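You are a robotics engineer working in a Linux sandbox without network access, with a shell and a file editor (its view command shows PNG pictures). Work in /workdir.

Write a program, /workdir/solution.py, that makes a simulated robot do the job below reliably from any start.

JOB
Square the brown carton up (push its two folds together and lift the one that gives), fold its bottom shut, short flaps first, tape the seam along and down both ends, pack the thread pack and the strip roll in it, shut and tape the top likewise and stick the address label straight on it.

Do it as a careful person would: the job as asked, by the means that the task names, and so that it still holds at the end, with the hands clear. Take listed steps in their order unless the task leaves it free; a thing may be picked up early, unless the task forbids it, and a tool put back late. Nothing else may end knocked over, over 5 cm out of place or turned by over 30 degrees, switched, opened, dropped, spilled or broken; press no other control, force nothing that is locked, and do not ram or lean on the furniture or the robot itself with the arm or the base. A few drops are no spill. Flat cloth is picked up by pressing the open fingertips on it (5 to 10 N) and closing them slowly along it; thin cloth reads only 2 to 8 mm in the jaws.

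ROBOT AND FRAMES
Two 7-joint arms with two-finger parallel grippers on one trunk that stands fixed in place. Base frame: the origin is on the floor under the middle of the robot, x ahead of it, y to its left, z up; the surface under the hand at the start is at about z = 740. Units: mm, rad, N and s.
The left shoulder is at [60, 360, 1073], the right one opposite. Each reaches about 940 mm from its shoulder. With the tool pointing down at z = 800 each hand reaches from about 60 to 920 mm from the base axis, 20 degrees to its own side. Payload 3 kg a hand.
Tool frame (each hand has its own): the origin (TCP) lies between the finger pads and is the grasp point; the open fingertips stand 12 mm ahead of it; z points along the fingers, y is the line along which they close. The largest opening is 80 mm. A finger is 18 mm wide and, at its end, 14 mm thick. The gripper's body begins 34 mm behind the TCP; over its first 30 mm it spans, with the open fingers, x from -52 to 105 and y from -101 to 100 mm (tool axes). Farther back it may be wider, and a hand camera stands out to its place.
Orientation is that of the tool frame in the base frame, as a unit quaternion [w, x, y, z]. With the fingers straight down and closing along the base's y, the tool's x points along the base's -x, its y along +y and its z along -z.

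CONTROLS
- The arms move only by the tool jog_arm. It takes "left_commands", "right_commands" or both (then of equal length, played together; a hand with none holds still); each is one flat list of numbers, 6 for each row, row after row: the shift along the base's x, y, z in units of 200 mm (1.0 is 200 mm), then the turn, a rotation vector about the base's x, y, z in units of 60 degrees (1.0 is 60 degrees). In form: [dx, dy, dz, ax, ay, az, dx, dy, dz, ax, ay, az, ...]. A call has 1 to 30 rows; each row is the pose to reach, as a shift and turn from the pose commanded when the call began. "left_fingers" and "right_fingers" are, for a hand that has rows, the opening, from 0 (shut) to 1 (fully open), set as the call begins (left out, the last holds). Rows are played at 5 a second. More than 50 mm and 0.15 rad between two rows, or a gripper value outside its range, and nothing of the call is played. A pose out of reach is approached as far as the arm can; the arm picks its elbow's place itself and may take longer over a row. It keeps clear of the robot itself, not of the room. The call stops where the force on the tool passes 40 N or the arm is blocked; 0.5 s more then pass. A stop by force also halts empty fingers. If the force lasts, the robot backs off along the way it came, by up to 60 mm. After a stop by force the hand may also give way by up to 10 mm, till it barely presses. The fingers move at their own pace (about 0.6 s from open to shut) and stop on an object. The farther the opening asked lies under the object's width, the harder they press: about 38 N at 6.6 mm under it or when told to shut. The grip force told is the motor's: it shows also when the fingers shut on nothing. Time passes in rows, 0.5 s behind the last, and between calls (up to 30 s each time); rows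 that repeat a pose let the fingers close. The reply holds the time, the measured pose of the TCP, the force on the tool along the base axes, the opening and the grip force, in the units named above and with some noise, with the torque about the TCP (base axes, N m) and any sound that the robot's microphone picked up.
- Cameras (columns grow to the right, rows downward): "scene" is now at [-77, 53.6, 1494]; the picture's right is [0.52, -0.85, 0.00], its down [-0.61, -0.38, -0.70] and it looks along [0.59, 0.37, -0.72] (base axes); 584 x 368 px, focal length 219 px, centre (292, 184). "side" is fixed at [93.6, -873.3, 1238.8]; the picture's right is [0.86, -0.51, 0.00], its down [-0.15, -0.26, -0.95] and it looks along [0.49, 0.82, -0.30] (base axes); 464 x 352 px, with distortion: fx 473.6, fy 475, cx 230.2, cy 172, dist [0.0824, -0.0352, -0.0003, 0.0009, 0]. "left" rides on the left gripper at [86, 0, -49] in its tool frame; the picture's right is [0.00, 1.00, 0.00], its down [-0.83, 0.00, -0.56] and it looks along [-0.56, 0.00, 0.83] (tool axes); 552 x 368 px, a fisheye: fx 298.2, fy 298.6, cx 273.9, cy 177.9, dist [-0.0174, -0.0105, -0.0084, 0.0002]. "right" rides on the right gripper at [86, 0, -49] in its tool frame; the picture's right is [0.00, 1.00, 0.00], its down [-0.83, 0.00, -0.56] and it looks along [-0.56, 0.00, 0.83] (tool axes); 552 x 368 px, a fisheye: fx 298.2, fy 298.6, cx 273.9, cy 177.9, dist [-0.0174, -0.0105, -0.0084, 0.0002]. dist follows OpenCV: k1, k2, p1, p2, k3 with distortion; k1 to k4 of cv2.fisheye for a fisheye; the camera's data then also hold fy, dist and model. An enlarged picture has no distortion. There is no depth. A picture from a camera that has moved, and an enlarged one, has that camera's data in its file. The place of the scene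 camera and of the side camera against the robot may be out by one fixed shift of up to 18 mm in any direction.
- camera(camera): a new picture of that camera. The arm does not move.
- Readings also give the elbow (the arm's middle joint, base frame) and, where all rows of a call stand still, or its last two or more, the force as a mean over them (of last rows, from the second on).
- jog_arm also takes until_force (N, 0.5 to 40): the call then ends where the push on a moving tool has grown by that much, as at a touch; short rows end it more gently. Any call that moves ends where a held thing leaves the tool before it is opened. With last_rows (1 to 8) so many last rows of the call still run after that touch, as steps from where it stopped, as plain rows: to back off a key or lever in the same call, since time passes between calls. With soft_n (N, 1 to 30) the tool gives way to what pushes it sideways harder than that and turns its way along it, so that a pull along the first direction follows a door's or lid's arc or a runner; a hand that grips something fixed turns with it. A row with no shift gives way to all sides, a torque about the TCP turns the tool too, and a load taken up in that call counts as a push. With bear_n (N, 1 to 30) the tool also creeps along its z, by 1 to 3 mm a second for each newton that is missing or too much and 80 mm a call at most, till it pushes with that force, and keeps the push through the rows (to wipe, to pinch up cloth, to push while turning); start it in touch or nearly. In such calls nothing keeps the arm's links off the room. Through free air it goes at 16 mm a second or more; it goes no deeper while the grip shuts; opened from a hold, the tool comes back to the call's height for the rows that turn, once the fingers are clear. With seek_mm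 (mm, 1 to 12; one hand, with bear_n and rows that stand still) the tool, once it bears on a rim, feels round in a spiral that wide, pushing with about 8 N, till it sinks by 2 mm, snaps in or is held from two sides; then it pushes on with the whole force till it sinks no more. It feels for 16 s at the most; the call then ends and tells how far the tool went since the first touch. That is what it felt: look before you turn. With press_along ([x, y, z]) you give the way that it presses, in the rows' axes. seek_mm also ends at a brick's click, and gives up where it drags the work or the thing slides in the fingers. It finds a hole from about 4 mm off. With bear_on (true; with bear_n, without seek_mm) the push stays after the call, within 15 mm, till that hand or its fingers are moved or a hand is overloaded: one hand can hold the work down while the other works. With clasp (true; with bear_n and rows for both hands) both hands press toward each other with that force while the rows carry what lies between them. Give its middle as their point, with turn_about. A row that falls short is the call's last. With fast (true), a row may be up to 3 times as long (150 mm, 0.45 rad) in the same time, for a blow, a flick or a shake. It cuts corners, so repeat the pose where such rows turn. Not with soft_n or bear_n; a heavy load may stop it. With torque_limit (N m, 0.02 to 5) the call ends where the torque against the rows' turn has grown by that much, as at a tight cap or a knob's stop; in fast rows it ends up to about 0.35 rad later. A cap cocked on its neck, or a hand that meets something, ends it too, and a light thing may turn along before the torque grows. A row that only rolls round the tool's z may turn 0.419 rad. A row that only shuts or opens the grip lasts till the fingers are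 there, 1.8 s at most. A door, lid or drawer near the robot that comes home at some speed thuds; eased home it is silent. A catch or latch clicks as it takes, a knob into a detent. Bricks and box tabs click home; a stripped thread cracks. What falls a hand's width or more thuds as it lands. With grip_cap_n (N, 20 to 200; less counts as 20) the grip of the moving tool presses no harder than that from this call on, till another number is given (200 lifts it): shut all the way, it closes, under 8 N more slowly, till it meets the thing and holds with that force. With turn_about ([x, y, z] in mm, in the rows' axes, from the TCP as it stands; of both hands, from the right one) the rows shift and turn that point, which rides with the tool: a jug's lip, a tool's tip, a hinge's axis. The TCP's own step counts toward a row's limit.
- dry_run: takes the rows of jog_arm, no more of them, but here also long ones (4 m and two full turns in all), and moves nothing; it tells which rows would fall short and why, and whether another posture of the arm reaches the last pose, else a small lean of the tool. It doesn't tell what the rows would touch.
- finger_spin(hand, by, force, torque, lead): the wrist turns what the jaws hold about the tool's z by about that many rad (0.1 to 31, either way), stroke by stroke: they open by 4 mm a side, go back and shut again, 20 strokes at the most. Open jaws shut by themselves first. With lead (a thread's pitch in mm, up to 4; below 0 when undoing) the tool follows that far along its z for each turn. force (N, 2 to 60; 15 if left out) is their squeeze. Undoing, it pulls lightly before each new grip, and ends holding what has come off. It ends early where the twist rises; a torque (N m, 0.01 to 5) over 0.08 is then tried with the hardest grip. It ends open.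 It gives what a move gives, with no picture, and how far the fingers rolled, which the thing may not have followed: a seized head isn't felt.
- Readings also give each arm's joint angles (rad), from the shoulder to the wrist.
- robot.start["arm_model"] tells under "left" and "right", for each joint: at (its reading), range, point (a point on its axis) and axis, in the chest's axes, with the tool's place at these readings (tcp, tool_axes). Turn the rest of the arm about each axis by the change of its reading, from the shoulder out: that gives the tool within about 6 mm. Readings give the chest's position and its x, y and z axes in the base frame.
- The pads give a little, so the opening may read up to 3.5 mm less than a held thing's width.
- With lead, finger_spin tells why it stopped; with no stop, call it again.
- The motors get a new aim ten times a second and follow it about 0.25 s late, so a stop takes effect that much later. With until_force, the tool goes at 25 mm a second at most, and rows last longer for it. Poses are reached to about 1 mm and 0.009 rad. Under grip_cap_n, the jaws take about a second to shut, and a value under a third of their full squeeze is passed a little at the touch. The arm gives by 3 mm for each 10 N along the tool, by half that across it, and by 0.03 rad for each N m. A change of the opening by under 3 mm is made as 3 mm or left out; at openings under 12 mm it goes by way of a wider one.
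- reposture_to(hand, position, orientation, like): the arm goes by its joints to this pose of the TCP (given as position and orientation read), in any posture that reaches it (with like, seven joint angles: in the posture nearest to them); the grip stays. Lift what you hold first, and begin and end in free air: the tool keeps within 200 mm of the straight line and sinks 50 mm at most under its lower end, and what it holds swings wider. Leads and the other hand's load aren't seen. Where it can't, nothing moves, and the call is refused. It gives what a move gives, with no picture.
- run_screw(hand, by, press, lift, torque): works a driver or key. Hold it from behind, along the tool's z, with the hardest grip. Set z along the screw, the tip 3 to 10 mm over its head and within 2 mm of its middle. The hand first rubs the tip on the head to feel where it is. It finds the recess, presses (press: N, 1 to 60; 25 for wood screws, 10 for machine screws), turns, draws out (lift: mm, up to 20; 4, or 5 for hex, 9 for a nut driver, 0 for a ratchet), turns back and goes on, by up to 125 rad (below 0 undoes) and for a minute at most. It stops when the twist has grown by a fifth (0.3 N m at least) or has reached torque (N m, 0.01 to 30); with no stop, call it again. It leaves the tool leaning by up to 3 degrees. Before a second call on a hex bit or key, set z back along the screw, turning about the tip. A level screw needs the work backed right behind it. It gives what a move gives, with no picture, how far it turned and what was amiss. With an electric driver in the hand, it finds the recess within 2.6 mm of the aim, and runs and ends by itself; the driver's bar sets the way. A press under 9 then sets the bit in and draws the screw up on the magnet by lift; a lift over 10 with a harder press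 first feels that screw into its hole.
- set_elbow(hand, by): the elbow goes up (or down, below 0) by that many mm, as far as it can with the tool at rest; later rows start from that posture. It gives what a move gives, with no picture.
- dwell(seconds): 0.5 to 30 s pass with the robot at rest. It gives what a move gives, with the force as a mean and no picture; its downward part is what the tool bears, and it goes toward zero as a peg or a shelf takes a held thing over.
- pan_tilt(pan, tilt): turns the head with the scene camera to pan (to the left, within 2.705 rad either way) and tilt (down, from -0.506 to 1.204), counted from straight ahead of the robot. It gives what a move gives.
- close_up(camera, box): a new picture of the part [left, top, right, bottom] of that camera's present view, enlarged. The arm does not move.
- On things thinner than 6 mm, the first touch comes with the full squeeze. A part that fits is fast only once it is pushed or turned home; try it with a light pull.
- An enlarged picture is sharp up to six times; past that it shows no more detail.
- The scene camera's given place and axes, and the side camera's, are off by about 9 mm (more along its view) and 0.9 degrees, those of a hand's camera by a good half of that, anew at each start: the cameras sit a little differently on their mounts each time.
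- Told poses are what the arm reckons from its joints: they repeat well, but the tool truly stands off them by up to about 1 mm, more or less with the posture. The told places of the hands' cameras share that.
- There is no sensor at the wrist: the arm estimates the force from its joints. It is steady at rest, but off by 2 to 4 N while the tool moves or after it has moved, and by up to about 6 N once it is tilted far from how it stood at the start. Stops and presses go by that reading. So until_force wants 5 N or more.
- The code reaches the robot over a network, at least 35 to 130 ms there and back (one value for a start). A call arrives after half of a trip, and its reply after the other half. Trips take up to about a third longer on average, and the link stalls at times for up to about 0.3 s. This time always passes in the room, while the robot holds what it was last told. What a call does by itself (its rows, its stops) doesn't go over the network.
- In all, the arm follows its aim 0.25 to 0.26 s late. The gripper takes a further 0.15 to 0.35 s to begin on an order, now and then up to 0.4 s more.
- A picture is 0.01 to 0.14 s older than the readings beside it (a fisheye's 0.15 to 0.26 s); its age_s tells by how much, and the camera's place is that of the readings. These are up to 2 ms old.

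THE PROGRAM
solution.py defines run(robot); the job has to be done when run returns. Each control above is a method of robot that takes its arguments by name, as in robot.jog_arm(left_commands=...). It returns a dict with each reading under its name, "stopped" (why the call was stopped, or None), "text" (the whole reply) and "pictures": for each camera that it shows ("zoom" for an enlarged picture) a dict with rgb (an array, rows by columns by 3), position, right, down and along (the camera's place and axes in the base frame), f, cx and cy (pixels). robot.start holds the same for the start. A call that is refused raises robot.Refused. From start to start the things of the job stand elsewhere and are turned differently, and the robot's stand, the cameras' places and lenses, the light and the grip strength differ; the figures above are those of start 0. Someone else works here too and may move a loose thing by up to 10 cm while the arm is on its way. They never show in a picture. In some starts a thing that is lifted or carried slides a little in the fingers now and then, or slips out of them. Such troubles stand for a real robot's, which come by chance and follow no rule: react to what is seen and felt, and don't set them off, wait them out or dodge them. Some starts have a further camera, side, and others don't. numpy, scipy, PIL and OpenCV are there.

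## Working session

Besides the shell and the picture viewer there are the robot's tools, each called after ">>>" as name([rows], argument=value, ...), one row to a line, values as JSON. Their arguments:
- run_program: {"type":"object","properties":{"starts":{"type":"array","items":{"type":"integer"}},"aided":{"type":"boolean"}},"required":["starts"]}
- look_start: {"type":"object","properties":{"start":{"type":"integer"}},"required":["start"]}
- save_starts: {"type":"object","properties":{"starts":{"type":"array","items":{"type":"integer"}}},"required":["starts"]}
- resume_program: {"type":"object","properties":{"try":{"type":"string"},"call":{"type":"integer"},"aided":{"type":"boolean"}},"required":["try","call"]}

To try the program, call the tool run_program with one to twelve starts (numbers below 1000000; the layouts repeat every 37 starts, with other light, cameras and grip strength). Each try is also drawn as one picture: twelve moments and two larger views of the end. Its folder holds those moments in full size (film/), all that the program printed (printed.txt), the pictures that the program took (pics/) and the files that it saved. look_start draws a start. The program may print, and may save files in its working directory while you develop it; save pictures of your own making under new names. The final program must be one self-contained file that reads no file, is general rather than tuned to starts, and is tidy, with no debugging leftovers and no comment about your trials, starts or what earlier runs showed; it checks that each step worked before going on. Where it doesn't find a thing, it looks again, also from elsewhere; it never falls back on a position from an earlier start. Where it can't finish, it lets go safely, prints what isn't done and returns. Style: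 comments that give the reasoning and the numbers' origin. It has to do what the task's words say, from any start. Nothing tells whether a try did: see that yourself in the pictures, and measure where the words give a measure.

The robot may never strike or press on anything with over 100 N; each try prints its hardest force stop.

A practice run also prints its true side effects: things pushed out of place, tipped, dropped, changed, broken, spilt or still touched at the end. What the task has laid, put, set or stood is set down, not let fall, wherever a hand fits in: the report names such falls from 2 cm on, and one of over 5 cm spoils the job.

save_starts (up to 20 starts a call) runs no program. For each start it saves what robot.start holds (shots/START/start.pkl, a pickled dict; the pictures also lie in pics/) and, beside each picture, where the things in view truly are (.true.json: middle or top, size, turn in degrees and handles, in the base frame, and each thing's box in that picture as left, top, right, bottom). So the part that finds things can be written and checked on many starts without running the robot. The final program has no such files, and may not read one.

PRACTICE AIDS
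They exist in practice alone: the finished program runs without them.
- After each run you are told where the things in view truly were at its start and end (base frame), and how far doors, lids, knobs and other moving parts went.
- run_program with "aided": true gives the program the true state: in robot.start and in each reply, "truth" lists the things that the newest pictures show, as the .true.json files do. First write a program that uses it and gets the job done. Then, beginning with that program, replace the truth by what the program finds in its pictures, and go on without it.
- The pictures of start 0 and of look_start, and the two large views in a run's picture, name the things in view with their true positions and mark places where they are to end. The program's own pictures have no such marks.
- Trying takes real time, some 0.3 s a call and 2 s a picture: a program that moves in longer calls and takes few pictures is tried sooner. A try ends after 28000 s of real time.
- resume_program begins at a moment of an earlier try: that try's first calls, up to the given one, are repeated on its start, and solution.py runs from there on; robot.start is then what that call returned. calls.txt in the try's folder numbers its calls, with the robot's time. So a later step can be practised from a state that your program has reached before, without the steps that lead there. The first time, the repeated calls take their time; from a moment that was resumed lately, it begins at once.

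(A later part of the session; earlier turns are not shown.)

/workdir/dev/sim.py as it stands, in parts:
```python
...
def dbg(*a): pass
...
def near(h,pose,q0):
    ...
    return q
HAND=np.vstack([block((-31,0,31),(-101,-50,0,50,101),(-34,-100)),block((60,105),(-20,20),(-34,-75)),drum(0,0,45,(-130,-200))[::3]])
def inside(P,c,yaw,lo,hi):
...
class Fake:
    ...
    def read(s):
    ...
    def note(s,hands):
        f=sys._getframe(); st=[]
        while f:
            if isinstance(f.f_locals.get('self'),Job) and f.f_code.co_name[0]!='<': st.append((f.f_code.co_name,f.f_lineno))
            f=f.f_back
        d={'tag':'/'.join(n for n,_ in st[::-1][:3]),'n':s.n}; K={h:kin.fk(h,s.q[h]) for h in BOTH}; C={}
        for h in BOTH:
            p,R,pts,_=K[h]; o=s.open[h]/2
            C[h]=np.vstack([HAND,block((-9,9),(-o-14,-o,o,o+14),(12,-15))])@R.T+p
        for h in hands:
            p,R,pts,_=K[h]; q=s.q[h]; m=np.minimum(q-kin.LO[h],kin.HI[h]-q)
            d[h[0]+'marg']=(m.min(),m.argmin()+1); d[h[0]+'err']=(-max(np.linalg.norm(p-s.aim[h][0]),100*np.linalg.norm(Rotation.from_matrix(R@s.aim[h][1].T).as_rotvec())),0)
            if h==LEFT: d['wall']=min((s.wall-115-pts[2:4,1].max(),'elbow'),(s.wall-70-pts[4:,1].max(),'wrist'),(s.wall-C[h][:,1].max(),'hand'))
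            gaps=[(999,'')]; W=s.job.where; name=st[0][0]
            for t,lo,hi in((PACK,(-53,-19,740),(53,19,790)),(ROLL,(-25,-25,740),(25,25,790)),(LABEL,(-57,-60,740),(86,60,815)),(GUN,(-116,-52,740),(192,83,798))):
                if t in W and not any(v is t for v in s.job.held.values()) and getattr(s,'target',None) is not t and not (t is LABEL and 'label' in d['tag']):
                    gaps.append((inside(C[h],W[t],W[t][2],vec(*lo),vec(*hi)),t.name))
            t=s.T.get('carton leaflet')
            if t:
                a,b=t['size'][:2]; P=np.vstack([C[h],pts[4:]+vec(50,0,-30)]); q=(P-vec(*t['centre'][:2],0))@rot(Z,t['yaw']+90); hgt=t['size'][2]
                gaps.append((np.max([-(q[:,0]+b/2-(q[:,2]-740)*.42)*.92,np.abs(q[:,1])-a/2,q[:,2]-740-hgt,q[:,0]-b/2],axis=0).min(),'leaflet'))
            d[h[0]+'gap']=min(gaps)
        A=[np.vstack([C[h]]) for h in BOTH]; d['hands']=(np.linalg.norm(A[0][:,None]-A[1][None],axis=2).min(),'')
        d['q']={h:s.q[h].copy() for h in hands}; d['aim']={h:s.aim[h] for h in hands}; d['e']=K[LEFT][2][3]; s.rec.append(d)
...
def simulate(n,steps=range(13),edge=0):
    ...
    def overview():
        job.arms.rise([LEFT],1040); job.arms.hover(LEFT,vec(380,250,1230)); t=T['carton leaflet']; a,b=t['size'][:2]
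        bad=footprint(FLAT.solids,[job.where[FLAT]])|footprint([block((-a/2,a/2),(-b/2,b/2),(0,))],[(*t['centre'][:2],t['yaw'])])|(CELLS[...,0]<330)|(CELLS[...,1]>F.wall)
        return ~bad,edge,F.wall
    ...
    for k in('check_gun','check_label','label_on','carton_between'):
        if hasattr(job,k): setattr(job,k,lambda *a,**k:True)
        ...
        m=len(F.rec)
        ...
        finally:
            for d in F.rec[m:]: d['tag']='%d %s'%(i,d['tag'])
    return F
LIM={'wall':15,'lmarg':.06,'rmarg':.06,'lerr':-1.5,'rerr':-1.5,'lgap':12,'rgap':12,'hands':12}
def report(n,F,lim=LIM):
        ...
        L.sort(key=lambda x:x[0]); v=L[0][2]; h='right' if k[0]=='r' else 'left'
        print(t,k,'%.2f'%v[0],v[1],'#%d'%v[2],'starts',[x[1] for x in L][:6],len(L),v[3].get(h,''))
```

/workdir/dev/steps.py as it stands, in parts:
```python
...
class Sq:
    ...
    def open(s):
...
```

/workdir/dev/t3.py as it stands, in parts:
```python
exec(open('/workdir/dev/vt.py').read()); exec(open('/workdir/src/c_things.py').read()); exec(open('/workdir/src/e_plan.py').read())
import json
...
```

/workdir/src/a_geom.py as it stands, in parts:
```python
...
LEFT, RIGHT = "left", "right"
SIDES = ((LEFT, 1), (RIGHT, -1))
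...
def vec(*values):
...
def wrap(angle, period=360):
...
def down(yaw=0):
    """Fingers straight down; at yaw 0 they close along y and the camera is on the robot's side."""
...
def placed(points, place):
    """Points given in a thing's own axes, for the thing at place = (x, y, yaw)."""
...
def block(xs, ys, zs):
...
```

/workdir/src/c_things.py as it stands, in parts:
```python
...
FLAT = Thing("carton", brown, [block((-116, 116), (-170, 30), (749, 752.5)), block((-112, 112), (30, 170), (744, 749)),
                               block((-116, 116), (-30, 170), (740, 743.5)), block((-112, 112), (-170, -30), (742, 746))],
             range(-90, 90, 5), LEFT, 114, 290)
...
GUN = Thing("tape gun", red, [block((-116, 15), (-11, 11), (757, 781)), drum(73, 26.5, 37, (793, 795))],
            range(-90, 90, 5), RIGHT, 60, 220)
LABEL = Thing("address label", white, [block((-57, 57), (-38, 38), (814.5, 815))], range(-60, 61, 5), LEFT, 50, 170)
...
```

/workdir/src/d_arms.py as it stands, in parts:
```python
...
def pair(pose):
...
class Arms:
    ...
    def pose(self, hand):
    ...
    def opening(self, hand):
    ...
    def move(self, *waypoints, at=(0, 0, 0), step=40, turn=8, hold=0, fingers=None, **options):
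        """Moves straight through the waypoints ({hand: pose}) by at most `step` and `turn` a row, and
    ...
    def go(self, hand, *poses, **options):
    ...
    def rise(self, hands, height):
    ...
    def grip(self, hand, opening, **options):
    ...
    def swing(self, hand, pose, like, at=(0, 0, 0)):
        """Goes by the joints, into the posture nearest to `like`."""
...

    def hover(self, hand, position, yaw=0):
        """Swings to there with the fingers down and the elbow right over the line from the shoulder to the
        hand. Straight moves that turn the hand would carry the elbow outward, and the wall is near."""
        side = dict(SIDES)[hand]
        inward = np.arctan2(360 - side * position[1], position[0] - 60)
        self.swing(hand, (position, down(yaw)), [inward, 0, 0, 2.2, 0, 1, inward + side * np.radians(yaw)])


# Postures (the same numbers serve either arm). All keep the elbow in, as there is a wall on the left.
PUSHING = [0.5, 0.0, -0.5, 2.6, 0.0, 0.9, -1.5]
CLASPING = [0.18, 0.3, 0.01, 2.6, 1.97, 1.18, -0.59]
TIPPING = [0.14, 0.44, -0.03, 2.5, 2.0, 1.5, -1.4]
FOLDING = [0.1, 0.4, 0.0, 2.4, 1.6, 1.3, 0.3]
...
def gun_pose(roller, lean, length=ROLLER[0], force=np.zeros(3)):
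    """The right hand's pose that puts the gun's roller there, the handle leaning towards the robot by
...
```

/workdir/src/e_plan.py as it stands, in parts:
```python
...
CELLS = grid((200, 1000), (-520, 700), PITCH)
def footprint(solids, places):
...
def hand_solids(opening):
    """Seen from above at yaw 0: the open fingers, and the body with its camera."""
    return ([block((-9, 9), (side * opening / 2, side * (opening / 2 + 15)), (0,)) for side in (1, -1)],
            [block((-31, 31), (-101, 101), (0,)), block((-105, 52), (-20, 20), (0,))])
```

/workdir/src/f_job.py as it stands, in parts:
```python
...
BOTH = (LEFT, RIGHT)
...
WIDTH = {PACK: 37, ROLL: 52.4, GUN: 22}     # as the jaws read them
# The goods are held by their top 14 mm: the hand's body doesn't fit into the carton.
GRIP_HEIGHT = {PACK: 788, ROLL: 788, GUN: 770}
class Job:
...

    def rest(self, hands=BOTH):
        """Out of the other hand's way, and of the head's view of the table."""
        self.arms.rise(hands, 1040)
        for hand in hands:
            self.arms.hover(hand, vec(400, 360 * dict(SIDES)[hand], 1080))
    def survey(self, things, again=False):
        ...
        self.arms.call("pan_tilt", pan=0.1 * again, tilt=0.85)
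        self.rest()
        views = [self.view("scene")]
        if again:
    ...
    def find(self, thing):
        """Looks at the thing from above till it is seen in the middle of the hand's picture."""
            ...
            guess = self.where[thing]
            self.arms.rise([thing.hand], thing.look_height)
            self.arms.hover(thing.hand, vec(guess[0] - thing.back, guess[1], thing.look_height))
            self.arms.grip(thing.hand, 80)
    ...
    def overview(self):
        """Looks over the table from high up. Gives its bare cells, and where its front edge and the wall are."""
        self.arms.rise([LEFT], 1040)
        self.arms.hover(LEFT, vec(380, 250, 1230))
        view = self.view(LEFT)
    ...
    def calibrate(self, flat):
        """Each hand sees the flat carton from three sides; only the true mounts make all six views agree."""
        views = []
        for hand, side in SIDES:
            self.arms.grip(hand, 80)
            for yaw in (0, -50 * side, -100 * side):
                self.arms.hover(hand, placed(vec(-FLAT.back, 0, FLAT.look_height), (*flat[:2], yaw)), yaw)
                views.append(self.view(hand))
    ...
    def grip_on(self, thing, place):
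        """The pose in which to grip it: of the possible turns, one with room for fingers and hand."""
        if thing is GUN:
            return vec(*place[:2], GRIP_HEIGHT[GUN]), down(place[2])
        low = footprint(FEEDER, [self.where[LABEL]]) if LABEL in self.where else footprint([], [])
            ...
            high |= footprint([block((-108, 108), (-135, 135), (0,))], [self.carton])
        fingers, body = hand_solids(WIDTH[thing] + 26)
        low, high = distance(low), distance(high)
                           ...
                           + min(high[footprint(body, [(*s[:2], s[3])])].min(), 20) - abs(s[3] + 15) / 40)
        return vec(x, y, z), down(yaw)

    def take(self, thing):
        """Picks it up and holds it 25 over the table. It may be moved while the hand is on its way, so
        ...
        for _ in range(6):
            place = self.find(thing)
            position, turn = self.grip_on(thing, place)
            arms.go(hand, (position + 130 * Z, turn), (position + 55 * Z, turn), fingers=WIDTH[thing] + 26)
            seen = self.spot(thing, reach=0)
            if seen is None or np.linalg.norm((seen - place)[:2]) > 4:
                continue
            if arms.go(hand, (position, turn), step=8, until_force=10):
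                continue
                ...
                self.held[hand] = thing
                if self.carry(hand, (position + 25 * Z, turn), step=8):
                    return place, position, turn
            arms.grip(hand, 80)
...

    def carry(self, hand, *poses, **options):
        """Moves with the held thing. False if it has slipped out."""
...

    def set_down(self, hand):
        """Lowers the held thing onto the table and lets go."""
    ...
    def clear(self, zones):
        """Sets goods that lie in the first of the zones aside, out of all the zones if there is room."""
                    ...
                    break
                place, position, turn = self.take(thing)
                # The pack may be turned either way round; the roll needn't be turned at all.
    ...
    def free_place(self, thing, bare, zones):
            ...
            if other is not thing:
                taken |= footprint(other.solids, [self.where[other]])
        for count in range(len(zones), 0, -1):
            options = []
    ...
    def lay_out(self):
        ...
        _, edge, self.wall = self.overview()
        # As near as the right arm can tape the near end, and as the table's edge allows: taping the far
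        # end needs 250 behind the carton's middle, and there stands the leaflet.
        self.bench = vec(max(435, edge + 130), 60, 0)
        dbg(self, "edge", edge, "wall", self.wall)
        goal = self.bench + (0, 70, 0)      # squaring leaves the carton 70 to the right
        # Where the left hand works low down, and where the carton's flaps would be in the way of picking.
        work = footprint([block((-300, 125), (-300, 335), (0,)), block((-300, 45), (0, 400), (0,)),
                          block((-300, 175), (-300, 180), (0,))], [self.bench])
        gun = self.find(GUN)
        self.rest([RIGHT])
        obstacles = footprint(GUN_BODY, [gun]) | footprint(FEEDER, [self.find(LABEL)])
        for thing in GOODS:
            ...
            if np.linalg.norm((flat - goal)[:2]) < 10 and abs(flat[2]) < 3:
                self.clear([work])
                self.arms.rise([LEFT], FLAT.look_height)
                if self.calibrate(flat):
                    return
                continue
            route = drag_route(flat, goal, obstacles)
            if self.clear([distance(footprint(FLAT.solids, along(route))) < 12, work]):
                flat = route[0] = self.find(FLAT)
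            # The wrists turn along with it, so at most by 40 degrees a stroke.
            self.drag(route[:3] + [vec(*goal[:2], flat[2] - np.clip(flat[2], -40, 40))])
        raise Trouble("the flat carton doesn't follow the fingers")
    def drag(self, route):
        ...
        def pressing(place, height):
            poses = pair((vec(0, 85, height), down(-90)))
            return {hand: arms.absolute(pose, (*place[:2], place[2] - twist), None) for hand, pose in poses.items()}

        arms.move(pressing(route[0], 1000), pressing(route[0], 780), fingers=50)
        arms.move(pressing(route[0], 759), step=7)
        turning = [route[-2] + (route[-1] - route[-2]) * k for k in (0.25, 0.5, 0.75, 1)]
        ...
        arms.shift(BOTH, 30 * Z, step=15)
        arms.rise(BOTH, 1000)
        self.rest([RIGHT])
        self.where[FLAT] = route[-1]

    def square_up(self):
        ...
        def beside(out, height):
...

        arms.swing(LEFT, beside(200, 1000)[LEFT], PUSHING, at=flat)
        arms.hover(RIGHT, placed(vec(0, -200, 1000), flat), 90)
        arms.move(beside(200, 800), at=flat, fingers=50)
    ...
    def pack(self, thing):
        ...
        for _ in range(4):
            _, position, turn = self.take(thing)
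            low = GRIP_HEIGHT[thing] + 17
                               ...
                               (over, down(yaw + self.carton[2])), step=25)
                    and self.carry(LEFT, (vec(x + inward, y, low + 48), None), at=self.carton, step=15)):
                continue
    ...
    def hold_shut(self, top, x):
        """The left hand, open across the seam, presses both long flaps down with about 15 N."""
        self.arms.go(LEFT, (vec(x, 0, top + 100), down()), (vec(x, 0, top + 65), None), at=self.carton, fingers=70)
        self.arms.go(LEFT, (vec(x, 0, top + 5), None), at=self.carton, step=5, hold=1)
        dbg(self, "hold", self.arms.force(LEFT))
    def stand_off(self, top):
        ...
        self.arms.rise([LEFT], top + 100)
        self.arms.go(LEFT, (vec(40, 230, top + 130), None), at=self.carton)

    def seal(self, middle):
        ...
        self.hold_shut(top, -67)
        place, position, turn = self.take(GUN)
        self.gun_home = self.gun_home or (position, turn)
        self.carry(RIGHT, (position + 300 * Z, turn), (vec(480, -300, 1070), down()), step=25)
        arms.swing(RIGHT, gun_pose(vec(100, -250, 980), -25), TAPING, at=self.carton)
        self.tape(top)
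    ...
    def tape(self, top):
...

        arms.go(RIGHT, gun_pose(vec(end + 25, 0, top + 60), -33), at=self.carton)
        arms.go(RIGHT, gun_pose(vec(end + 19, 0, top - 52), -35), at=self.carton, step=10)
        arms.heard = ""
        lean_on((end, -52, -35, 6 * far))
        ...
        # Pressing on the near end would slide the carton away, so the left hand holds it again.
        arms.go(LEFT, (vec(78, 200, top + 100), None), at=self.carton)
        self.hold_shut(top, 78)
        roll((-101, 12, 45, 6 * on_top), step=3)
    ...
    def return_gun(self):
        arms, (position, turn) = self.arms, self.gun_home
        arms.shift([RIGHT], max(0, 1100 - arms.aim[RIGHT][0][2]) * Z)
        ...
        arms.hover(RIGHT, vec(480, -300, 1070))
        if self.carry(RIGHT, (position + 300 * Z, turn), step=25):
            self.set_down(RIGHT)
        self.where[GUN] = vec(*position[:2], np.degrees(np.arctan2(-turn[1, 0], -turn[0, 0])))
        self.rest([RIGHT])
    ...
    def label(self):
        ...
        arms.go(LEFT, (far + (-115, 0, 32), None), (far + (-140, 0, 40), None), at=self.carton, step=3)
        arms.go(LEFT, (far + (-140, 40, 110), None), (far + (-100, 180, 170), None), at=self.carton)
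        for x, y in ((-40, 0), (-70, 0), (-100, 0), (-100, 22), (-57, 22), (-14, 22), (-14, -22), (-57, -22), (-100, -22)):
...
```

View /workdir/dev/m.png

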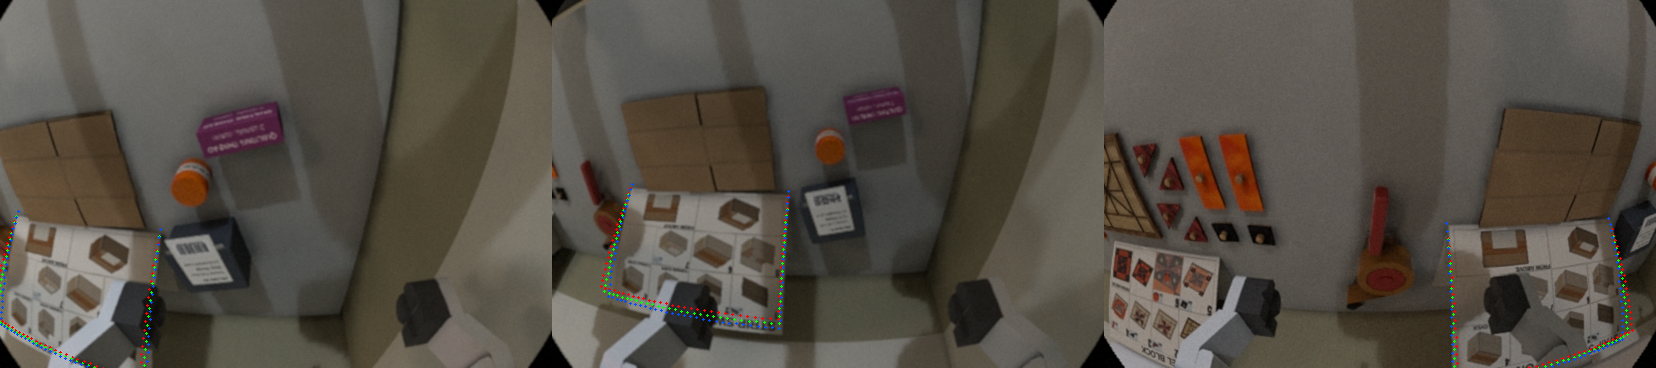

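```bash
cd /workdir; python3 - <<'E'
p='src/d_arms.py'; s=open(p).read()
s=s.replace('''with the fingers down and the elbow right over the line from the shoulder to the
        hand. Straight''','''with the fingers down and the upper arm in line with the shoulder (y = 360).
        Straight''').replace("[inward, 0, 0, 2.2, 0, 1, inward + side * np.radians(yaw)]","[0, 0, inward, 2.2, 0, 1, inward + side * np.radians(yaw)]")
open(p,'w').write(s)
p='src/f_job.py'; s=open(p).read()
s=s.replace("arms.go(LEFT, (far + (-140, 40, 110), None), (far + (-100, 180, 170), None), at=self.carton)","arms.go(LEFT, (far + (-130, 0, 110), None), at=self.carton)\n        self.rest([LEFT])")
s=s.replace('''        arms.swing(LEFT, beside(200, 1000)[LEFT], PUSHING, at=flat)
''','''        arms.swing(LEFT, beside(200, 900)[LEFT], PUSHING, at=flat)
''')
open(p,'w').write(s)
p='dev/sim.py'; s=open(p).read()
s=s.replace("*.42)*.92","*.52)*.89").replace("block((-31,0,31),(-101,-50,0,50,101),(-34,-100))","block((-31,31),(-80,-40,0,40,80),(-34,-100)),block((-16,16),(-101,101),(-34,-100))")
s=s.replace("for t,k","for t,k").replace("[x[1] for x in L][:6]","[x[1] for x in L][:5]")
s=s.replace("st[::-1][:3]","st[::-1][-2:]").replace("d['tag']='%d %s'%(i,d['tag'])","d['tag']=d['tag'] if 'measure' in d['tag'] else '%d %s'%(i,d['tag'])")
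open(p,'w').write(s)
E
export OMP_NUM_THREADS=1; python3 dev/sim.py 12 15;  python3 dev/opt.py 15 1 left 84 99
```

```text
0 clear/set_down lgap 5.00 address label #55 starts [15] 1 [-0.14  0.59  0.1   2.05 -0.12  0.5   0.31]
1 square_up~ wall 14.61 elbow #84 starts [15] 1 [ 0.38 -0.31 -0.35  2.76 -0.13  0.68 -1.03]
1 square_up wall 7.23 elbow #94 starts [15] 1 [-0.36  0.4   0.49  2.62  1.12  0.28 -2.59]
4 fold_bottom_sides~ wall 11.39 wrist #140 starts [15] 1 [-0.05 -0.3  -0.2   2.62  1.11  1.46  0.8 ]
5 seal/tape rgap -4.79 leaflet #162 starts [15] 1 [ 0.63  0.8  -0.37  1.57  2.01  1.48  1.44]
5 tape/roll rgap -2.17 leaflet #163 starts [15] 1 [ 0.64  0.8  -0.37  1.59  2.01  1.48  1.43]
8 pack/take lgap 0.00 strip roll #241 starts [15] 1 [-0.06  0.47  0.02  2.28 -0.02  0.39 -1.59]
8 take/carry lgap 2.54 strip roll #243 starts [15] 1 [-0.06  0.45  0.02  2.28 -0.02  0.41 -1.59]
9 pack/take lgap 7.00 address label #259 starts [15] 1 [-0.02  0.58 -0.01  2.06  0.01  0.5  -0.3 ]
10 fold_top/fold~ wall 13.29 wrist #285 starts [15] 1 [-0.06 -0.1  -0.19  2.64  1.16  1.4   0.6 ]
11 seal/tape rgap -36.36 leaflet #307 starts [15] 1 [ 0.61  0.94 -0.34  1.51  2.05  1.5   1.37]
11 tape/roll rgap -33.75 leaflet #308 starts [15] 1 [ 0.61  0.93 -0.34  1.52  2.05  1.5   1.36]
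11 tape/hold_shut wall 13.95 elbow #323 starts [15] 1 [-0.32  0.39  0.9   2.22 -0.46  0.72  0.91]
11 seal/stand_off wall 13.72 elbow #334 starts [15] 1 [-0.32  0.39  0.9   2.22 -0.46  0.73  0.91]
12 label hands 11.78  #363 starts [15] 1 [ 0.17  0.21  0.79  2.61 -1.54  1.07  0.84]
12 label/rest wall 2.03 elbow #366 starts [15] 1 [ 0.32 -0.51  0.7   2.72 -0.87  0.86  0.18]
12 label/rest~ wall 6.45 elbow #367 starts [15] 1 [ 0.28 -0.53  0.61  2.71 -0.76  0.9   0.16]
marg 0.35 ey 150..56 wy 336 jump 0.10 [-1.26 -1.08  1.47  2.68  1.25  1.18 -2.34] [-1.11 -0.85  1.19  2.66  1.26  1.37 -2.3 ]
marg 0.23 ey 393..285 wy 349 jump 0.24 [ 0.55 -0.2  -0.51  2.79 -0.19  0.53 -1.35] [-0.23 -0.33  0.39  2.72  0.8   0.83 -2.01]
marg 0.23 ey 395..286 wy 349 jump 0.24 [ 0.54 -0.2  -0.5   2.79 -0.19  0.53 -1.36] [-0.25 -0.33  0.42  2.72  0.8   0.84 -2.01]
marg 0.23 ey 395..286 wy 349 jump 0.24 [ 0.54 -0.2  -0.5   2.79 -0.19  0.53 -1.36] [-0.26 -0.33  0.42  2.72  0.8   0.84 -2.01]
```

```bash
cd /workdir; python3 - <<'E'
p='src/f_job.py'; s=open(p).read()
a=s.index("        # As near as the right arm"); b=s.index("        gun = self.find(GUN)")
s=s[:a]+'''        dbg(self, "edge", edge, "wall", self.wall)
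        # Near enough for both hands to get behind it, and all on the table; squaring leaves it 70 to the right.
        self.bench = vec(max(450, edge + 125), 60, 0)
        goal = self.bench + (0, 45, 0)
        # Where the left hand works low down, and where the carton's flaps would be in the way of picking.
        work = footprint([block((-300, 125), (-300, 310), (0,)), block((-300, 45), (0, 400), (0,)),
                          block((-300, 175), (-300, 180), (0,))], [self.bench])
'''+s[b:]
s=s.replace('''                self.clear([work])
                self.arms.rise([LEFT], FLAT.look_height)
                if self.calibrate(flat):
                    return
''','''                self.clear([work])
                # Taping the far end takes 275 behind the carton's middle, and there stands the leaflet.
                # Nearer than 420, the right arm can't fold up enough to tape the near end.
                behind = self.overview()[0][:, np.abs(CELLS[0, :, 1]) < 60].mean(1) < 0.5
                leaflet = CELLS[behind & (CELLS[:, 0, 0] > goal[0] + 160), 0, 0].min(initial=1000)
                self.bench[0] = np.clip(leaflet - 275, max(420, edge + 125), goal[0])
                dbg(self, "leaflet", leaflet, self.bench)
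                if self.calibrate(flat):
                    return
''')
s=s.replace('''                taken |= footprint(other.solids, [self.where[other]])
        for count''','''                taken |= footprint(other.solids + [block((-24, 24), (-47, 47), (0,))], [self.where[other]])   # and its fingers
        for count''')
open(p,'w').write(s)
p='src/d_arms.py'; s=open(p).read()
s=s.replace("PUSHING = [0.5, 0.0, -0.5, 2.6, 0.0, 0.9, -1.5]","PUSHING = [0.55, -0.2, -0.5, 2.8, -0.2, 0.55, -1.35]")
open(p,'w').write(s)
E
export OMP_NUM_THREADS=1; time python3 dev/sim.py 12
```

```text
12 label hands 7.05  #346 starts [2, 26, 3, 12, 30] 34 
1 square_up~ wall 12.27 elbow #84 starts [1, 2, 3, 5, 7] 26 [ 0.37 -0.34 -0.3   2.71 -0.08  0.76 -0.83]
4 fold_bottom_sides~ wall 11.31 wrist #141 starts [15, 20, 21, 28, 25] 26 [-0.05 -0.35 -0.21  2.67  1.1   1.46  0.8 ]
10 fold_top/fold~ wall 13.20 wrist #285 starts [1, 2, 3, 5, 7] 26 [-0.05 -0.07 -0.19  2.59  1.17  1.41  0.6 ]
11 tape/hold_shut wall 7.69 elbow #324 starts [15, 13, 2, 5, 14] 22 [-0.38  0.38  0.97  2.27 -0.49  0.71  0.94]
11 seal/stand_off wall 7.59 elbow #335 starts [15, 13, 2, 5, 14] 22 [-0.38  0.38  0.98  2.27 -0.48  0.72  0.94]
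12 label/rest wall -6.53 elbow #367 starts [15, 28, 25, 14, 24] 16 [ 0.36 -0.54  0.71  2.74 -0.82  0.88  0.17]
12 label/rest~ wall -0.91 elbow #368 starts [15, 28, 25, 14, 24] 12 [ 0.31 -0.56  0.62  2.73 -0.72  0.91  0.15]
0 clear/take lgap 6.99 address label #34 starts [26, 28, 36, 4, 2] 5 [ 0.09  0.48  0.1   2.25 -0.11  0.41  1.38]
9 pack/take lgap 6.98 address label #260 starts [27, 36, 24, 15, 2] 16 [-0.18  0.84  0.59  1.77 -0.65  0.74 -1.87]
0 lay_out/find~ lerr -23.38 0 #21 starts [32, 3] 2 [ 0.08  1.08  0.02  0.6  -0.01  1.46  0.08]
0 lay_out/find lerr -39.49 0 #22 starts [32, 3] 2 [ 0.08  1.25  0.01  0.22 -0.01  1.67  0.08]
0 lay_out/drag wall -92.43 elbow #52 starts [22, 8, 35, 11, 23] 20 [-1.73  0.48  2.16  2.54 -0.49  0.94 -0.78]
12 label/find~ lerr -23.38 0 #337 starts [32, 3] 2 [ 0.08  1.08  0.02  0.6  -0.01  1.46  0.08]
12 label/find lerr -39.49 0 #338 starts [32, 3] 2 [ 0.08  1.25  0.01  0.22 -0.01  1.67  0.08]
12 label~ wall 0.79 hand #321 starts [6, 3] 2 [-0.12  0.43  0.04  1.76 -0.78  0.84  0.09]
0 clear/set_down lgap 0.00 address label #56 starts [15, 17, 27, 24, 36] 14 [-0.11  0.58  0.11  2.07 -0.12  0.5  -0.17]
8 pack/take lgap 0.00 address label #208 starts [30, 27, 26, 33, 8] 7 [-0.13  0.68  0.25  1.79 -0.25  0.7  -1.  ]
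0 lay_out/rest wall -27.13 hand #1 starts [32, 6, 26, 33, 30] 5 [-0.2  -0.24 -0.    2.42 -0.    0.96 -0.2 ]
0 lay_out/rest~ wall -13.21 hand #2 starts [32, 19, 6, 26, 10] 5 [-0.18 -0.29 -0.    2.45  0.    0.98 -0.18]
1 square_up rgap 10.14 tape gun #56 starts [6] 1 [ 0.23  0.54  0.34  2.36 -0.56  0.32 -0.51]
2 stand_up/tip rgap 0.00 tape gun #81 starts [6, 13] 2 [0.17 0.53 0.08 2.32 1.63 1.38 1.09]
6 turn_over/tip rgap 0.00 tape gun #188 starts [6, 17, 13, 20, 10] 7 [0.15 0.6  0.12 2.34 1.77 1.28 0.19]
0 lay_out/drag rgap 0.00 tape gun #49 starts [8, 13, 22, 9, 35] 6 [ 0.25  0.84  0.05  1.66 -0.06  0.64 -1.31]
0 lay_out/find wall -110.81 elbow #55 starts [22, 8, 35, 20, 21] 6 [-1.76  0.55  2.23  2.48 -0.49  1.07 -0.77]
0 lay_out/find~ wall -72.86 elbow #56 starts [22, 8, 35, 20, 21] 6 [-1.53  0.4   2.03  2.5  -0.38  1.07 -0.63]
11 seal/tape rgap -23.02 leaflet #308 starts [15, 25, 21, 28, 20] 8 [ 0.62  0.9  -0.34  1.58  2.05  1.51  1.34]
11 tape/roll rgap -20.41 leaflet #309 starts [15, 25, 21, 28, 20] 8 [ 0.63  0.89 -0.34  1.59  2.05  1.51  1.34]
0 set_down/carry lgap 3.31 thread pack #37 starts [17, 15] 2 [ 0.07  0.61  0.13  1.96 -0.14  0.58  0.03]
5 seal/tape rgap 8.56 leaflet #163 starts [15] 1 [ 0.65  0.77 -0.37  1.64  2.01  1.48  1.41]
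5 tape/roll rgap 11.18 leaflet #164 starts [15] 1 [ 0.65  0.76 -0.37  1.65  2.01  1.48  1.41]
5 tape/hold_shut wall 12.03 elbow #180 starts [15] 1 [-0.37  0.35  0.97  2.27 -0.44  0.72  0.91]
5 tape/roll rmarg 0.05 4 #183 starts [15] 1 [ 1.11 -0.34  0.09  2.98  2.72  1.12 -0.86]
5 seal/stand_off wall 12.30 elbow #189 starts [15] 1 [-0.38  0.33  0.98  2.27 -0.42  0.73  0.89]
12 label wall 6.71 elbow #362 starts [29, 22] 2 [-0.24  0.63  0.27  2.   -2.29  0.63  0.66]
0 set_down/carry wall 9.38 elbow #54 starts [26, 27] 2 [-0.23  0.6   0.17  1.98 -0.18  0.58 -0.19]
0 clear/set_down wall 8.52 elbow #55 starts [26, 27] 2 [-0.22  0.64  0.16  1.97 -0.19  0.55 -0.19]
9 pack/take wall -0.15 elbow #259 starts [27] 1 [-0.28  0.61  0.73  1.79 -0.5   0.93 -1.95]
9 take/carry wall 5.67 elbow #262 starts [27] 1 [-0.2   0.79  0.62  1.78 -0.63  0.78 -1.88]
9 pack/carry wall -0.46 elbow #263 starts [27] 1 [-0.29  0.6   0.75  1.79 -0.49  0.95 -1.96]
8 take/carry lgap 3.04 address label #210 starts [30] 1 [-0.13  0.7   0.25  1.78 -0.25  0.69 -1.  ]
8 pack/carry lgap 9.63 address label #211 starts [30] 1 [-0.13  0.65  0.26  1.79 -0.24  0.73 -1.  ]
12 label lgap 9.52 leaflet #340 starts [34] 1 [ 0.05  0.89  0.31  1.56 -1.67  0.92  0.37]
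real	1m22.282s
user	2m30.607s
sys	0m0.672s
```

```bash
cd /workdir; cat > dev/t6.py <<'E'
import sys; sys.path.insert(0,'/workdir/dev')
from sim import *
F=simulate(int(sys.argv[1]),range(int(sys.argv[2])+1)); h=sys.argv[3]
for d in F.rec:
    if int(sys.argv[4])<=d['n']<=int(sys.argv[5]) and h in d['q']: print(d['n'],d['tag'][:22],d['aim'][h][0].round(),d['q'][h],d['e'].round())
E
python3 dev/t6.py 22 0 left 48 52 | awk 'NR%2==1'
```

```text
48 0 lay_out/drag [ 618.  -39. 1039.] [ 0.1   0.54  0.66  1.51 -0.35  1.21  0.69] [ 273.  288. 1310.]
48 0 lay_out/drag [ 656.  -11. 1025.] [ 0.02  0.63  0.71  1.44 -0.43  1.23  0.13] [ 296.  301. 1291.]
48 0 lay_out/drag [ 694.   18. 1011.] [-0.04  0.74  0.76  1.34 -0.51  1.26 -0.43] [ 319.  312. 1266.]
48 0 lay_out/drag [723.  39. 963.] [-0.07  0.86  0.78  1.29 -0.6   1.23 -0.84] [ 341.  321. 1235.]
48 0 lay_out/drag [723.  39. 817.] [-0.02  1.05  0.68  1.32 -0.7   1.01 -0.79] [ 367.  315. 1174.]
49 0 lay_out/drag [723.  39. 773.] [ 0.    1.13  0.65  1.28 -0.73  0.96 -0.79] [ 374.  310. 1149.]
50 0 lay_out/drag [706.  48. 759.] [-0.03  1.1   0.64  1.39 -0.75  0.9  -0.75] [ 373.  320. 1158.]
50 0 lay_out/drag [638.  86. 759.] [-0.16  0.92  0.65  1.77 -0.8   0.73 -0.65] [ 355.  358. 1213.]
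50 0 lay_out/drag [569. 124. 759.] [-0.26  0.76  0.65  2.08 -0.85  0.59 -0.57] [ 330.  381. 1256.]
50 0 lay_out/drag [501. 162. 759.] [-0.34  0.62  0.63  2.34 -0.92  0.45 -0.5 ] [ 301.  393. 1291.]
50 0 lay_out/drag [450. 190. 759.] [-0.37  0.52  0.6   2.51 -1.    0.34 -0.43] [ 279.  395. 1313.]
50 0 lay_out/drag [450. 190. 759.] [-0.37  0.52  0.6   2.51 -1.    0.34 -0.43] [ 279.  395. 1313.]
51 0 lay_out/drag [450. 190. 789.] [-0.47  0.44  0.72  2.56 -0.86  0.38 -0.54] [ 253.  397. 1334.]
52 0 lay_out/drag [450. 190. 894.] [-1.4   0.13  1.78  2.64 -0.25  0.54 -0.98] [ 144.  371. 1389.]
52 0 lay_out/drag [ 450.  190. 1000.] [-1.73  0.48  2.16  2.54 -0.49  0.94 -0.78] [ 111.  475. 1375.]
```

```bash
cd /workdir; python3 - <<'E'
p='src/d_arms.py'; s=open(p).read()
a=s.index("    def hover("); b=s.index("# Postures")
s=s[:a]+'''    def hover(self, hand, position, yaw=0):
        """Swings to there with the fingers down. Straight moves that turn the hand, or that raise the upper arm
        through the vertical, carry the elbow outward, and the wall is near. So the shoulder stays square,
        or turns inward where the upper arm leans ahead (from 560 out at z = 1040, nearer when lower)."""
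        side = dict(SIDES)[hand]
        across, ahead = 360 - side * position[1], position[0] - 60
        inward = np.arctan2(across, ahead)
        shoulder = max(inward + 0.2, 0) * (np.hypot(across, ahead) > 560 + 0.7 * (position[2] - 1040))
        self.swing(hand, (position, down(yaw)), [shoulder, 0, inward - shoulder, 2.2, 0, 1, inward + side * np.radians(yaw)])


'''+s[b:]
open(p,'w').write(s)
p='src/f_job.py'; s=open(p).read()
s=s.replace("        self.arms.rise(hands, 1040)\n        for hand in hands:","        self.lift_clear(hands)\n        for hand in hands:")
s=s.replace('''    def rest(self, hands=BOTH):''','''    def lift_clear(self, hands):
        """Up to where a swing passes over all that is on the table."""
        self.arms.rise(hands, 860 if self.carton is None else 975)

    def rest(self, hands=BOTH):''')
s=s.replace("self.arms.rise([thing.hand], thing.look_height)\n            self.arms.hover(thing.hand, vec(guess[0] - thing.back, guess[1], thing.look_height))",
 "self.lift_clear([thing.hand])\n            self.arms.hover(thing.hand, vec(min(guess[0] - thing.back, 780), guess[1], thing.look_height))")
s=s.replace("self.arms.rise([LEFT], 1040)\n        self.arms.hover(LEFT, vec(380","self.lift_clear([LEFT])\n        self.arms.hover(LEFT, vec(380")
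# grips by yaw
s=s.replace('"""The pose in which to grip it: of the possible turns, one with room for fingers and hand."""','"""Where and at which yaw to grip it: of the possible turns, one with room for fingers and hand."""')
s=s.replace("return vec(*place[:2], GRIP_HEIGHT[GUN]), down(place[2])","return vec(*place[:2], GRIP_HEIGHT[GUN]), place[2]").replace("return vec(x, y, z), down(yaw)","return vec(x, y, z), yaw")
s=s.replace("WIDTH[thing] + 26","WIDTH[thing] + PLAY").replace("# The goods are held by their top","PLAY = 18       # the jaws open this much wider\n# The goods are held by their top")
s=s.replace('''            position, turn = self.grip_on(thing, place)
            arms.go(hand, (position + 130 * Z, turn), (position + 55 * Z, turn), fingers=WIDTH[thing] + PLAY)
''','''            position, yaw = self.grip_on(thing, place)
            arms.hover(hand, position + 190 * Z, yaw)
            arms.go(hand, (position + 55 * Z, None), fingers=WIDTH[thing] + PLAY)
''').replace("arms.go(hand, (position, turn), step=8, until_force=10)","arms.go(hand, (position, None), step=8, until_force=10)")
s=s.replace('''(position + 25 * Z, turn), step=8):
                    return place, position, turn''','''(position + 25 * Z, None), step=8):
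                    return place, position, yaw''')
a=s.index("                place, position, turn = self.take(thing)"); b=s.index("                self.find(thing)\n                moved")
s=s[:a]+'''                place, position, yaw = self.take(thing)
                spin = wrap(target[2] + 45, 180) - 45 - yaw
                end = placed(position - vec(*place[:2], 0), (*target[:2], spin))
                if self.carry(LEFT, (position + 190 * Z, None), step=25) and self.carry_over(LEFT, end + 190 * Z, yaw + spin):
                    self.set_down(LEFT)
                    self.where[thing] = vec(*target[:2], wrap(place[2] + spin, 180))
'''+s[b:]
a=s.index("    def carry(self"); b=s.index("    def set_down")
s=s[:a]+'''    def keeps(self, hand, motion):
        """Moves with the held thing. False if it has slipped out."""
        thing = self.held[hand]
        try:
            motion()
        except Trouble:
            if self.arms.grip(hand, 0) > WIDTH[thing] - 6:
                raise
        if self.arms.opening(hand) > WIDTH[thing] - 6:
            return True
        del self.held[hand]
        self.where[thing] = vec(*self.arms.pose(hand)[0][:2], self.where[thing][2])
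        return False

    def carry(self, hand, *poses, **options):
        return self.keeps(hand, lambda: self.arms.go(hand, *poses, **options))

    def carry_over(self, hand, position, yaw):
        return self.keeps(hand, lambda: self.arms.hover(hand, position, yaw))

'''+s[b:]
s=s.replace("footprint(hand_solids(WIDTH[thing] + PLAY)[0], [(*CELLS[20, 20], yaw)])[:41, :41]","footprint([FINGER_ROOM], [(*CELLS[20, 20], yaw)])[:41, :41]")
s=s.replace("footprint(other.solids + [block((-24, 24), (-47, 47), (0,))], [self.where[other]])   # and its fingers","footprint(other.solids + [FINGER_ROOM], [self.where[other]])")
s=s.replace("# The goods are held by their top","FINGER_ROOM = block((-24, 24), (-55, 55), (0,))\n# The goods are held by their top")
s=s.replace('''        arms.move(pressing(route[0], 1000), pressing(route[0], 780), fingers=50)
''','''        for hand, side in SIDES:
            arms.hover(hand, pressing(route[0], 1000)[hand][0], route[0][2] - twist - 90 * side)
        arms.move(pressing(route[0], 780), fingers=50)
''').replace('''        arms.rise(BOTH, 1000)
        self.rest([RIGHT])
        self.where[FLAT]''','''        self.rest()
        self.where[FLAT]''')
a=s.index("            _, position, turn = self.take(thing)"); b=s.index('''                    and self.carry(LEFT, (vec(x + inward, y, low + 48)''')
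s=s[:a]+'''            _, position, _ = self.take(thing)
            low = GRIP_HEIGHT[thing] + 17
            over = placed(vec(x + inward, y, low + 190), self.carton)
            if not (self.carry(LEFT, (vec(*position[:2], over[2]), None), step=25)
                    and self.carry_over(LEFT, over, yaw + self.carton[2])
'''+s[b:]
s=s.replace('''        self.arms.go(LEFT, (vec(x, 0, top + 100), down()), (vec(x, 0, top + 65), None), at=self.carton, fingers=70)
''','''        self.arms.hover(LEFT, placed(vec(x, 0, top + 120), self.carton), self.carton[2])
        self.arms.go(LEFT, (vec(x, 0, top + 65), None), at=self.carton, fingers=70)
''').replace('''        self.arms.go(LEFT, (vec(40, 230, top + 130), None), at=self.carton)
''','''        self.arms.hover(LEFT, placed(vec(40, 230, top + 130), self.carton))
''').replace('''        arms.go(LEFT, (vec(78, 200, top + 100), None), at=self.carton)
''','')
s=s.replace('''        place, position, turn = self.take(GUN)
        self.gun_home = self.gun_home or (position, turn)
        self.carry(RIGHT, (position + 300 * Z, turn), (vec(480, -300, 1070), down()), step=25)
''','''        _, position, yaw = self.take(GUN)
        self.gun_home = self.gun_home or (position, yaw)
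        self.carry(RIGHT, (position + 300 * Z, None), (vec(480, -300, 1070), down()), step=25)
''').replace("arms, (position, turn) = self.arms, self.gun_home","arms, (position, yaw) = self.arms, self.gun_home").replace("self.carry(RIGHT, (position + 300 * Z, turn), step=25)","self.carry(RIGHT, (position + 300 * Z, down(yaw)), step=25)").replace("np.degrees(np.arctan2(-turn[1, 0], -turn[0, 0])))","yaw)")
s=s.replace("(far + (-130, 0, 110), None), at=self.carton)\n        self.rest([LEFT])","(far + (-130, 0, 80), None), at=self.carton)\n        arms.hover(LEFT, vec(400, 360, 1080))")
open(p,'w').write(s)
p='src/e_plan.py'; s=open(p).read()
s=s.replace("opening / 2 + 15","opening / 2 + 20")
open(p,'w').write(s)
p='dev/sim.py'; s=open(p).read()
s=s.replace("(LABEL,(-57,-60,740),(86,60,815)),(GUN,(-116,-52,740),(192,83,798))","(LABEL,(-34,-60,740),(86,60,815)),(LABEL,(-57,-38,810),(57,38,815)),(GUN,(-116,-11,740),(15,11,781)),(GUN,(25,-25,740),(125,80,798)),(GUN,(60,-52,740),(192,0,798))")
s=s.replace("job.arms.rise([LEFT],1040); job.arms.hover(LEFT,vec(380,250,1230))","job.lift_clear([LEFT]); job.arms.hover(LEFT,vec(380,250,1230))")
s=s.replace("LIM={'wall':15,","LIM={'wall':8,").replace("'lgap':12,'rgap':12,'hands':12","'lgap':6,'rgap':8,'hands':6").replace("for d in F.rec:\n        for k","for d in F.rec:\n        if d['n']<3: continue\n        for k")
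open(p,'w').write(s)
E
export OMP_NUM_THREADS=1; python3 dev/sim.py 12
```

```text
0 drag/rest~ wall 0.30 elbow #53 starts [29, 25, 2, 13, 23] 6 [ 0.52 -0.33 -0.3   2.7   0.01  0.77 -0.39]
12 label~ wall -5.22 hand #327 starts [6] 1 [-0.05  0.43 -0.05  1.76 -0.73  0.84  0.06]
0 lay_out/drag rgap 0.00 tape gun #49 starts [8, 22, 9] 3 [ 0.43  0.84 -0.15  1.66  0.18  0.65 -1.46]
11 seal/tape rgap -23.02 leaflet #316 starts [15, 25, 21, 28, 20] 8 [ 0.62  0.9  -0.34  1.58  2.05  1.51  1.34]
11 tape/roll rgap -20.41 leaflet #317 starts [15, 25, 21, 28, 20] 8 [ 0.63  0.89 -0.34  1.59  2.05  1.51  1.34]
0 clear/set_down lgap 5.00 address label #55 starts [36, 27, 24, 26, 17] 7 [ 0.42  0.75 -0.16  1.76  0.18  0.65  0.17]
5 tape/roll rmarg 0.05 4 #185 starts [15] 1 [ 1.11 -0.34  0.09  2.98  2.72  1.12 -0.86]
0 lay_out/find~ wall 6.74 elbow #3 starts [27] 1 [ 0.5  -0.3  -0.1   2.36  0.01  1.08  0.39]
0 lay_out/clear~ wall 4.29 elbow #27 starts [27] 1 [ 0.49 -0.32  0.02  2.18  0.09  1.28  0.47]
12 label wall 6.71 elbow #370 starts [29] 1 [-0.24  0.63  0.27  2.   -2.29  0.63  0.66]
```

```bash
cd /workdir; python3 - <<'E'
p='src/f_job.py'; s=open(p).read()
s=s.replace("poses = pair((vec(0, 85, height), down(-90)))","poses = pair((vec(0, 70, height), down(-90)))")
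s=s.replace('''        arms.go(RIGHT, gun_pose(vec(end + 25, 0, top + 60), -33), at=self.carton)
        arms.go(RIGHT, gun_pose(vec(end + 19, 0, top - 52), -35), at=self.carton, step=10)
''','''        arms.go(RIGHT, gun_pose(vec(end + 25, 0, top + 60), -20), at=self.carton)
        arms.go(RIGHT, gun_pose(vec(end + 19, 0, top - 52), -20), gun_pose(vec(end + 11, 0, top - 52), -31),
                at=self.carton, step=10, turn=4)
''')
open(p,'w').write(s)
E
python3 dev/mk.py 12
```

```text
(no output)
```

>>> run_program(starts=[15], aided=true)

```text
start 15: the program ran to its end; ended at 155 s after 115 calls; force stops 0; side effects: none; picture: runs/061_start15/film.png
truly, at the start (base frame, mm): brown carton middle [565.0, 38.0, 742.0], turned -90.0 degrees; thread pack middle [479.0, 334.0, 765.0], turned -77.0 degrees; brown carton inside top [525.0, 38.0, 813.0], turned -90.0 degrees; strip roll middle [562.0, 255.0, 765.0], turned -103.0 degrees; address label middle [686.0, 255.0, 815.0], turned -78.0 degrees; brown carton back bottom flap middle [483.0, -102.0, 751.0], turned to 0.0 degrees (shut 90.0, open 0.0); brown carton back wall middle [565.0, -102.0, 751.0], turned to 178.0 degrees (shut 90.0, open 0.0); brown carton right bottom flap middle [487.0, -132.0, 744.0], turned to -0.0 degrees (shut 90.0, open 0.0); brown carton right wall middle [565.0, -132.0, 744.0], turned to 2.0 degrees (shut 90.0, open 0.0); brown carton back top flap middle [646.0, -102.0, 751.0], turned to 0.0 degrees (shut 90.0, open 0.0); brown carton right top flap middle [642.0, -132.0, 744.0], turned to -0.0 degrees (shut 90.0, open 0.0); brown carton front bottom flap middle [483.0, 38.0, 742.0], turned to 0.0 degrees (shut 90.0, open 0.0); carton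 leaflet middle [782.0, -50.0, 873.0], turned -92.0 degrees; brown carton left bottom flap middle [487.0, 68.0, 748.0], turned to 0.0 degrees (shut 90.0, open 0.0); brown carton left wall middle [565.0, 68.0, 748.0], turned to 2.0 degrees (shut 90.0, open 0.0); brown carton front top flap middle [646.0, 38.0, 742.0], turned to 0.0 degrees (shut 90.0, open 0.0)
truly, at the end (base frame, mm): thread pack middle [584.0, 397.0, 765.0], turned -1.0 degrees; brown carton inside top [525.0, 38.0, 813.0], turned -90.0 degrees; strip roll middle [716.0, 401.0, 765.0], turned -88.0 degrees; address label middle [686.0, 255.0, 815.0], turned -78.0 degrees; brown carton left wall middle [565.0, 68.0, 748.0], turned to 2.0 degrees (shut 90.0, open 0.0); brown carton left top flap middle [642.0, 68.0, 748.0], turned to 0.0 degrees (shut 90.0, open 0.0); brown carton left bottom flap middle [487.0, 68.0, 748.0], turned to 0.0 degrees (shut 90.0, open 0.0); brown carton front top flap middle [646.0, 38.0, 742.0], turned to 0.0 degrees (shut 90.0, open 0.0); brown carton front bottom flap middle [483.0, 38.0, 742.0], turned to 0.0 degrees (shut 90.0, open 0.0); brown carton back wall middle [565.0, -102.0, 751.0], turned to 178.0 degrees (shut 90.0, open 0.0); carton leaflet middle [782.0, -50.0, 873.0], turned -92.0 degrees; brown carton back top flap middle [646.0, -102.0, 751.0], turned to 0.0 degrees (shut 90.0, open 0.0); brown carton back bottom flap middle [483.0, -102.0, 751.0], turned to 0.0 degrees (shut 90.0, open 0.0); brown carton right wall middle [565.0, -132.0, 744.0], turned to 2.0 degrees (shut 90.0, open 0.0); brown carton right top flap middle [642.0, -132.0, 744.0], turned to -0.0 degrees (shut 90.0, open 0.0); brown carton right bottom flap middle [487.0, -132.0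, 744.0], turned to -0.0 degrees (shut 90.0, open 0.0)
truly, parts that move: brown carton back bottom flap turns from 90 (shut) to 0 (open) degrees: 0 at the start, 0 to 0 on the way, 0 at the end; brown carton back wall turns from 90 (shut) to 0 (open) degrees: 178 at the start, 178 to 178 on the way, 178 at the end; brown carton right bottom flap turns from 90 (shut) to 0 (open) degrees: -0 at the start, -0 to -0 on the way, -0 at the end; brown carton right wall turns from 90 (shut) to 0 (open) degrees: 2 at the start, 2 to 2 on the way, 2 at the end; brown carton back top flap turns from 90 (shut) to 0 (open) degrees: 0 at the start, 0 to 0 on the way, 0 at the end; brown carton right top flap turns from 90 (shut) to 0 (open) degrees: -0 at the start, -0 to -0 on the way, -0 at the end; brown carton front bottom flap turns from 90 (shut) to 0 (open) degrees: 0 at the start, 0 to 0 on the way, 0 at the end; brown carton left bottom flap turns from 90 (shut) to 0 (open) degrees: 0 at the start, 0 to 0 on the way, 0 at the end
STEP 0 draw the flat carton to the work place @ 0 t=0 ey 0
  #5 survey carton [578. -33.   0.] 0.90825623 || C [565.0, 38.0, 742.0] y-90.0 t0 bbf:0 bw:178 rbf:0 rw:2
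  #5 survey thread pack [494. 339. -70.] 0.7353767 || C [565.0, 38.0, 742.0] y-90.0 t0 bbf:0 bw:178 rbf:0 rw:2
  #5 survey strip roll [581. 258.   0.] 0.6537547 || C [565.0, 38.0, 742.0] y-90.0 t0 bbf:0 bw:178 rbf:0 rw:2
  #5 survey tape gun [ 704. -393.  -10.] 0.75669587 || C [565.0, 38.0, 742.0] y-90.0 t0 bbf:0 bw:178 rbf:0 rw:2
  #5 survey address label [704. 258.  10.] 0.87091285 || C [565.0, 38.0, 742.0] y-90.0 t0 bbf:0 bw:178 rbf:0 rw:2
  #13 spot carton [564.  -31.3   0.1] share 0.47 
  #35 calibrate [566.1 -32.4   0.2  -1.2  -5.6  11.5  -0.3  -0.2  -0.4   1.4  -1.6  -5.6   0.1  -0.4  -0. ] share 0.77 || C [565.0, 38.0, 742.0] y-90.0 t0 bbf:0 bw:178 rbf:0 rw:2
  #38 edge 0.0 wall 536.0 || bbf:0 bw:178 rbf:0 rw:2
  #42 spot tape gun [ 697.3 -388.7   -5.5] share 0.99 err [2.6 0.2 0.5]
  #47 spot address label [685.7 255.7  13.3] share 0.66 err [-0.3  0.7  1.3]
  #51 spot thread pack [479.2 334.  -76.2] share 1.00 err [0.2 0.  0.8]
  #55 spot strip roll [562.5 254.7   3.3] share 0.95 err [ 0.5 -0.3  0. ]
  #59 spot carton [565.9 -32.8  -0.1] share 0.80 
  #66 spot thread pack [479.1 334.1 -76.2] share 1.00 err [0.1 0.1 0.8]
  #70 spot thread pack [480.9 335.3 -76.8] share 0.84 err [1.9 1.3 0.2]
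  #84 spot thread pack [584.3 396.7   0. ] share 0.98 err [ 0.3 -0.3  1. ]
  #91 spot strip roll [562.4 255.    5. ] share 1.00 err [ 0.4 -0.   0. ]
  #95 spot strip roll [560.  256.2   4.8] share 0.87 err [-2.   1.2  0. ]
  #109 spot strip roll [715.9 400.7  -6.4] share 1.00 err [-0.1 -0.3  0. ]
  #113 spot carton [565.4 -32.6   0. ] share 0.80 
Traceback (most recent call last):
  File "solution.py", line 1263, in _logged
    r = _call(self, name, **k); DEV["n"] += 1
  File "solution.py", line 317, in call
    reply = getattr(self.robot, name)(**arguments)
Refused: it found no way there; nothing moved
FAILED draw the flat carton to the work place it found no way there; nothing moved @ 114
END @ 114 ey 399
```

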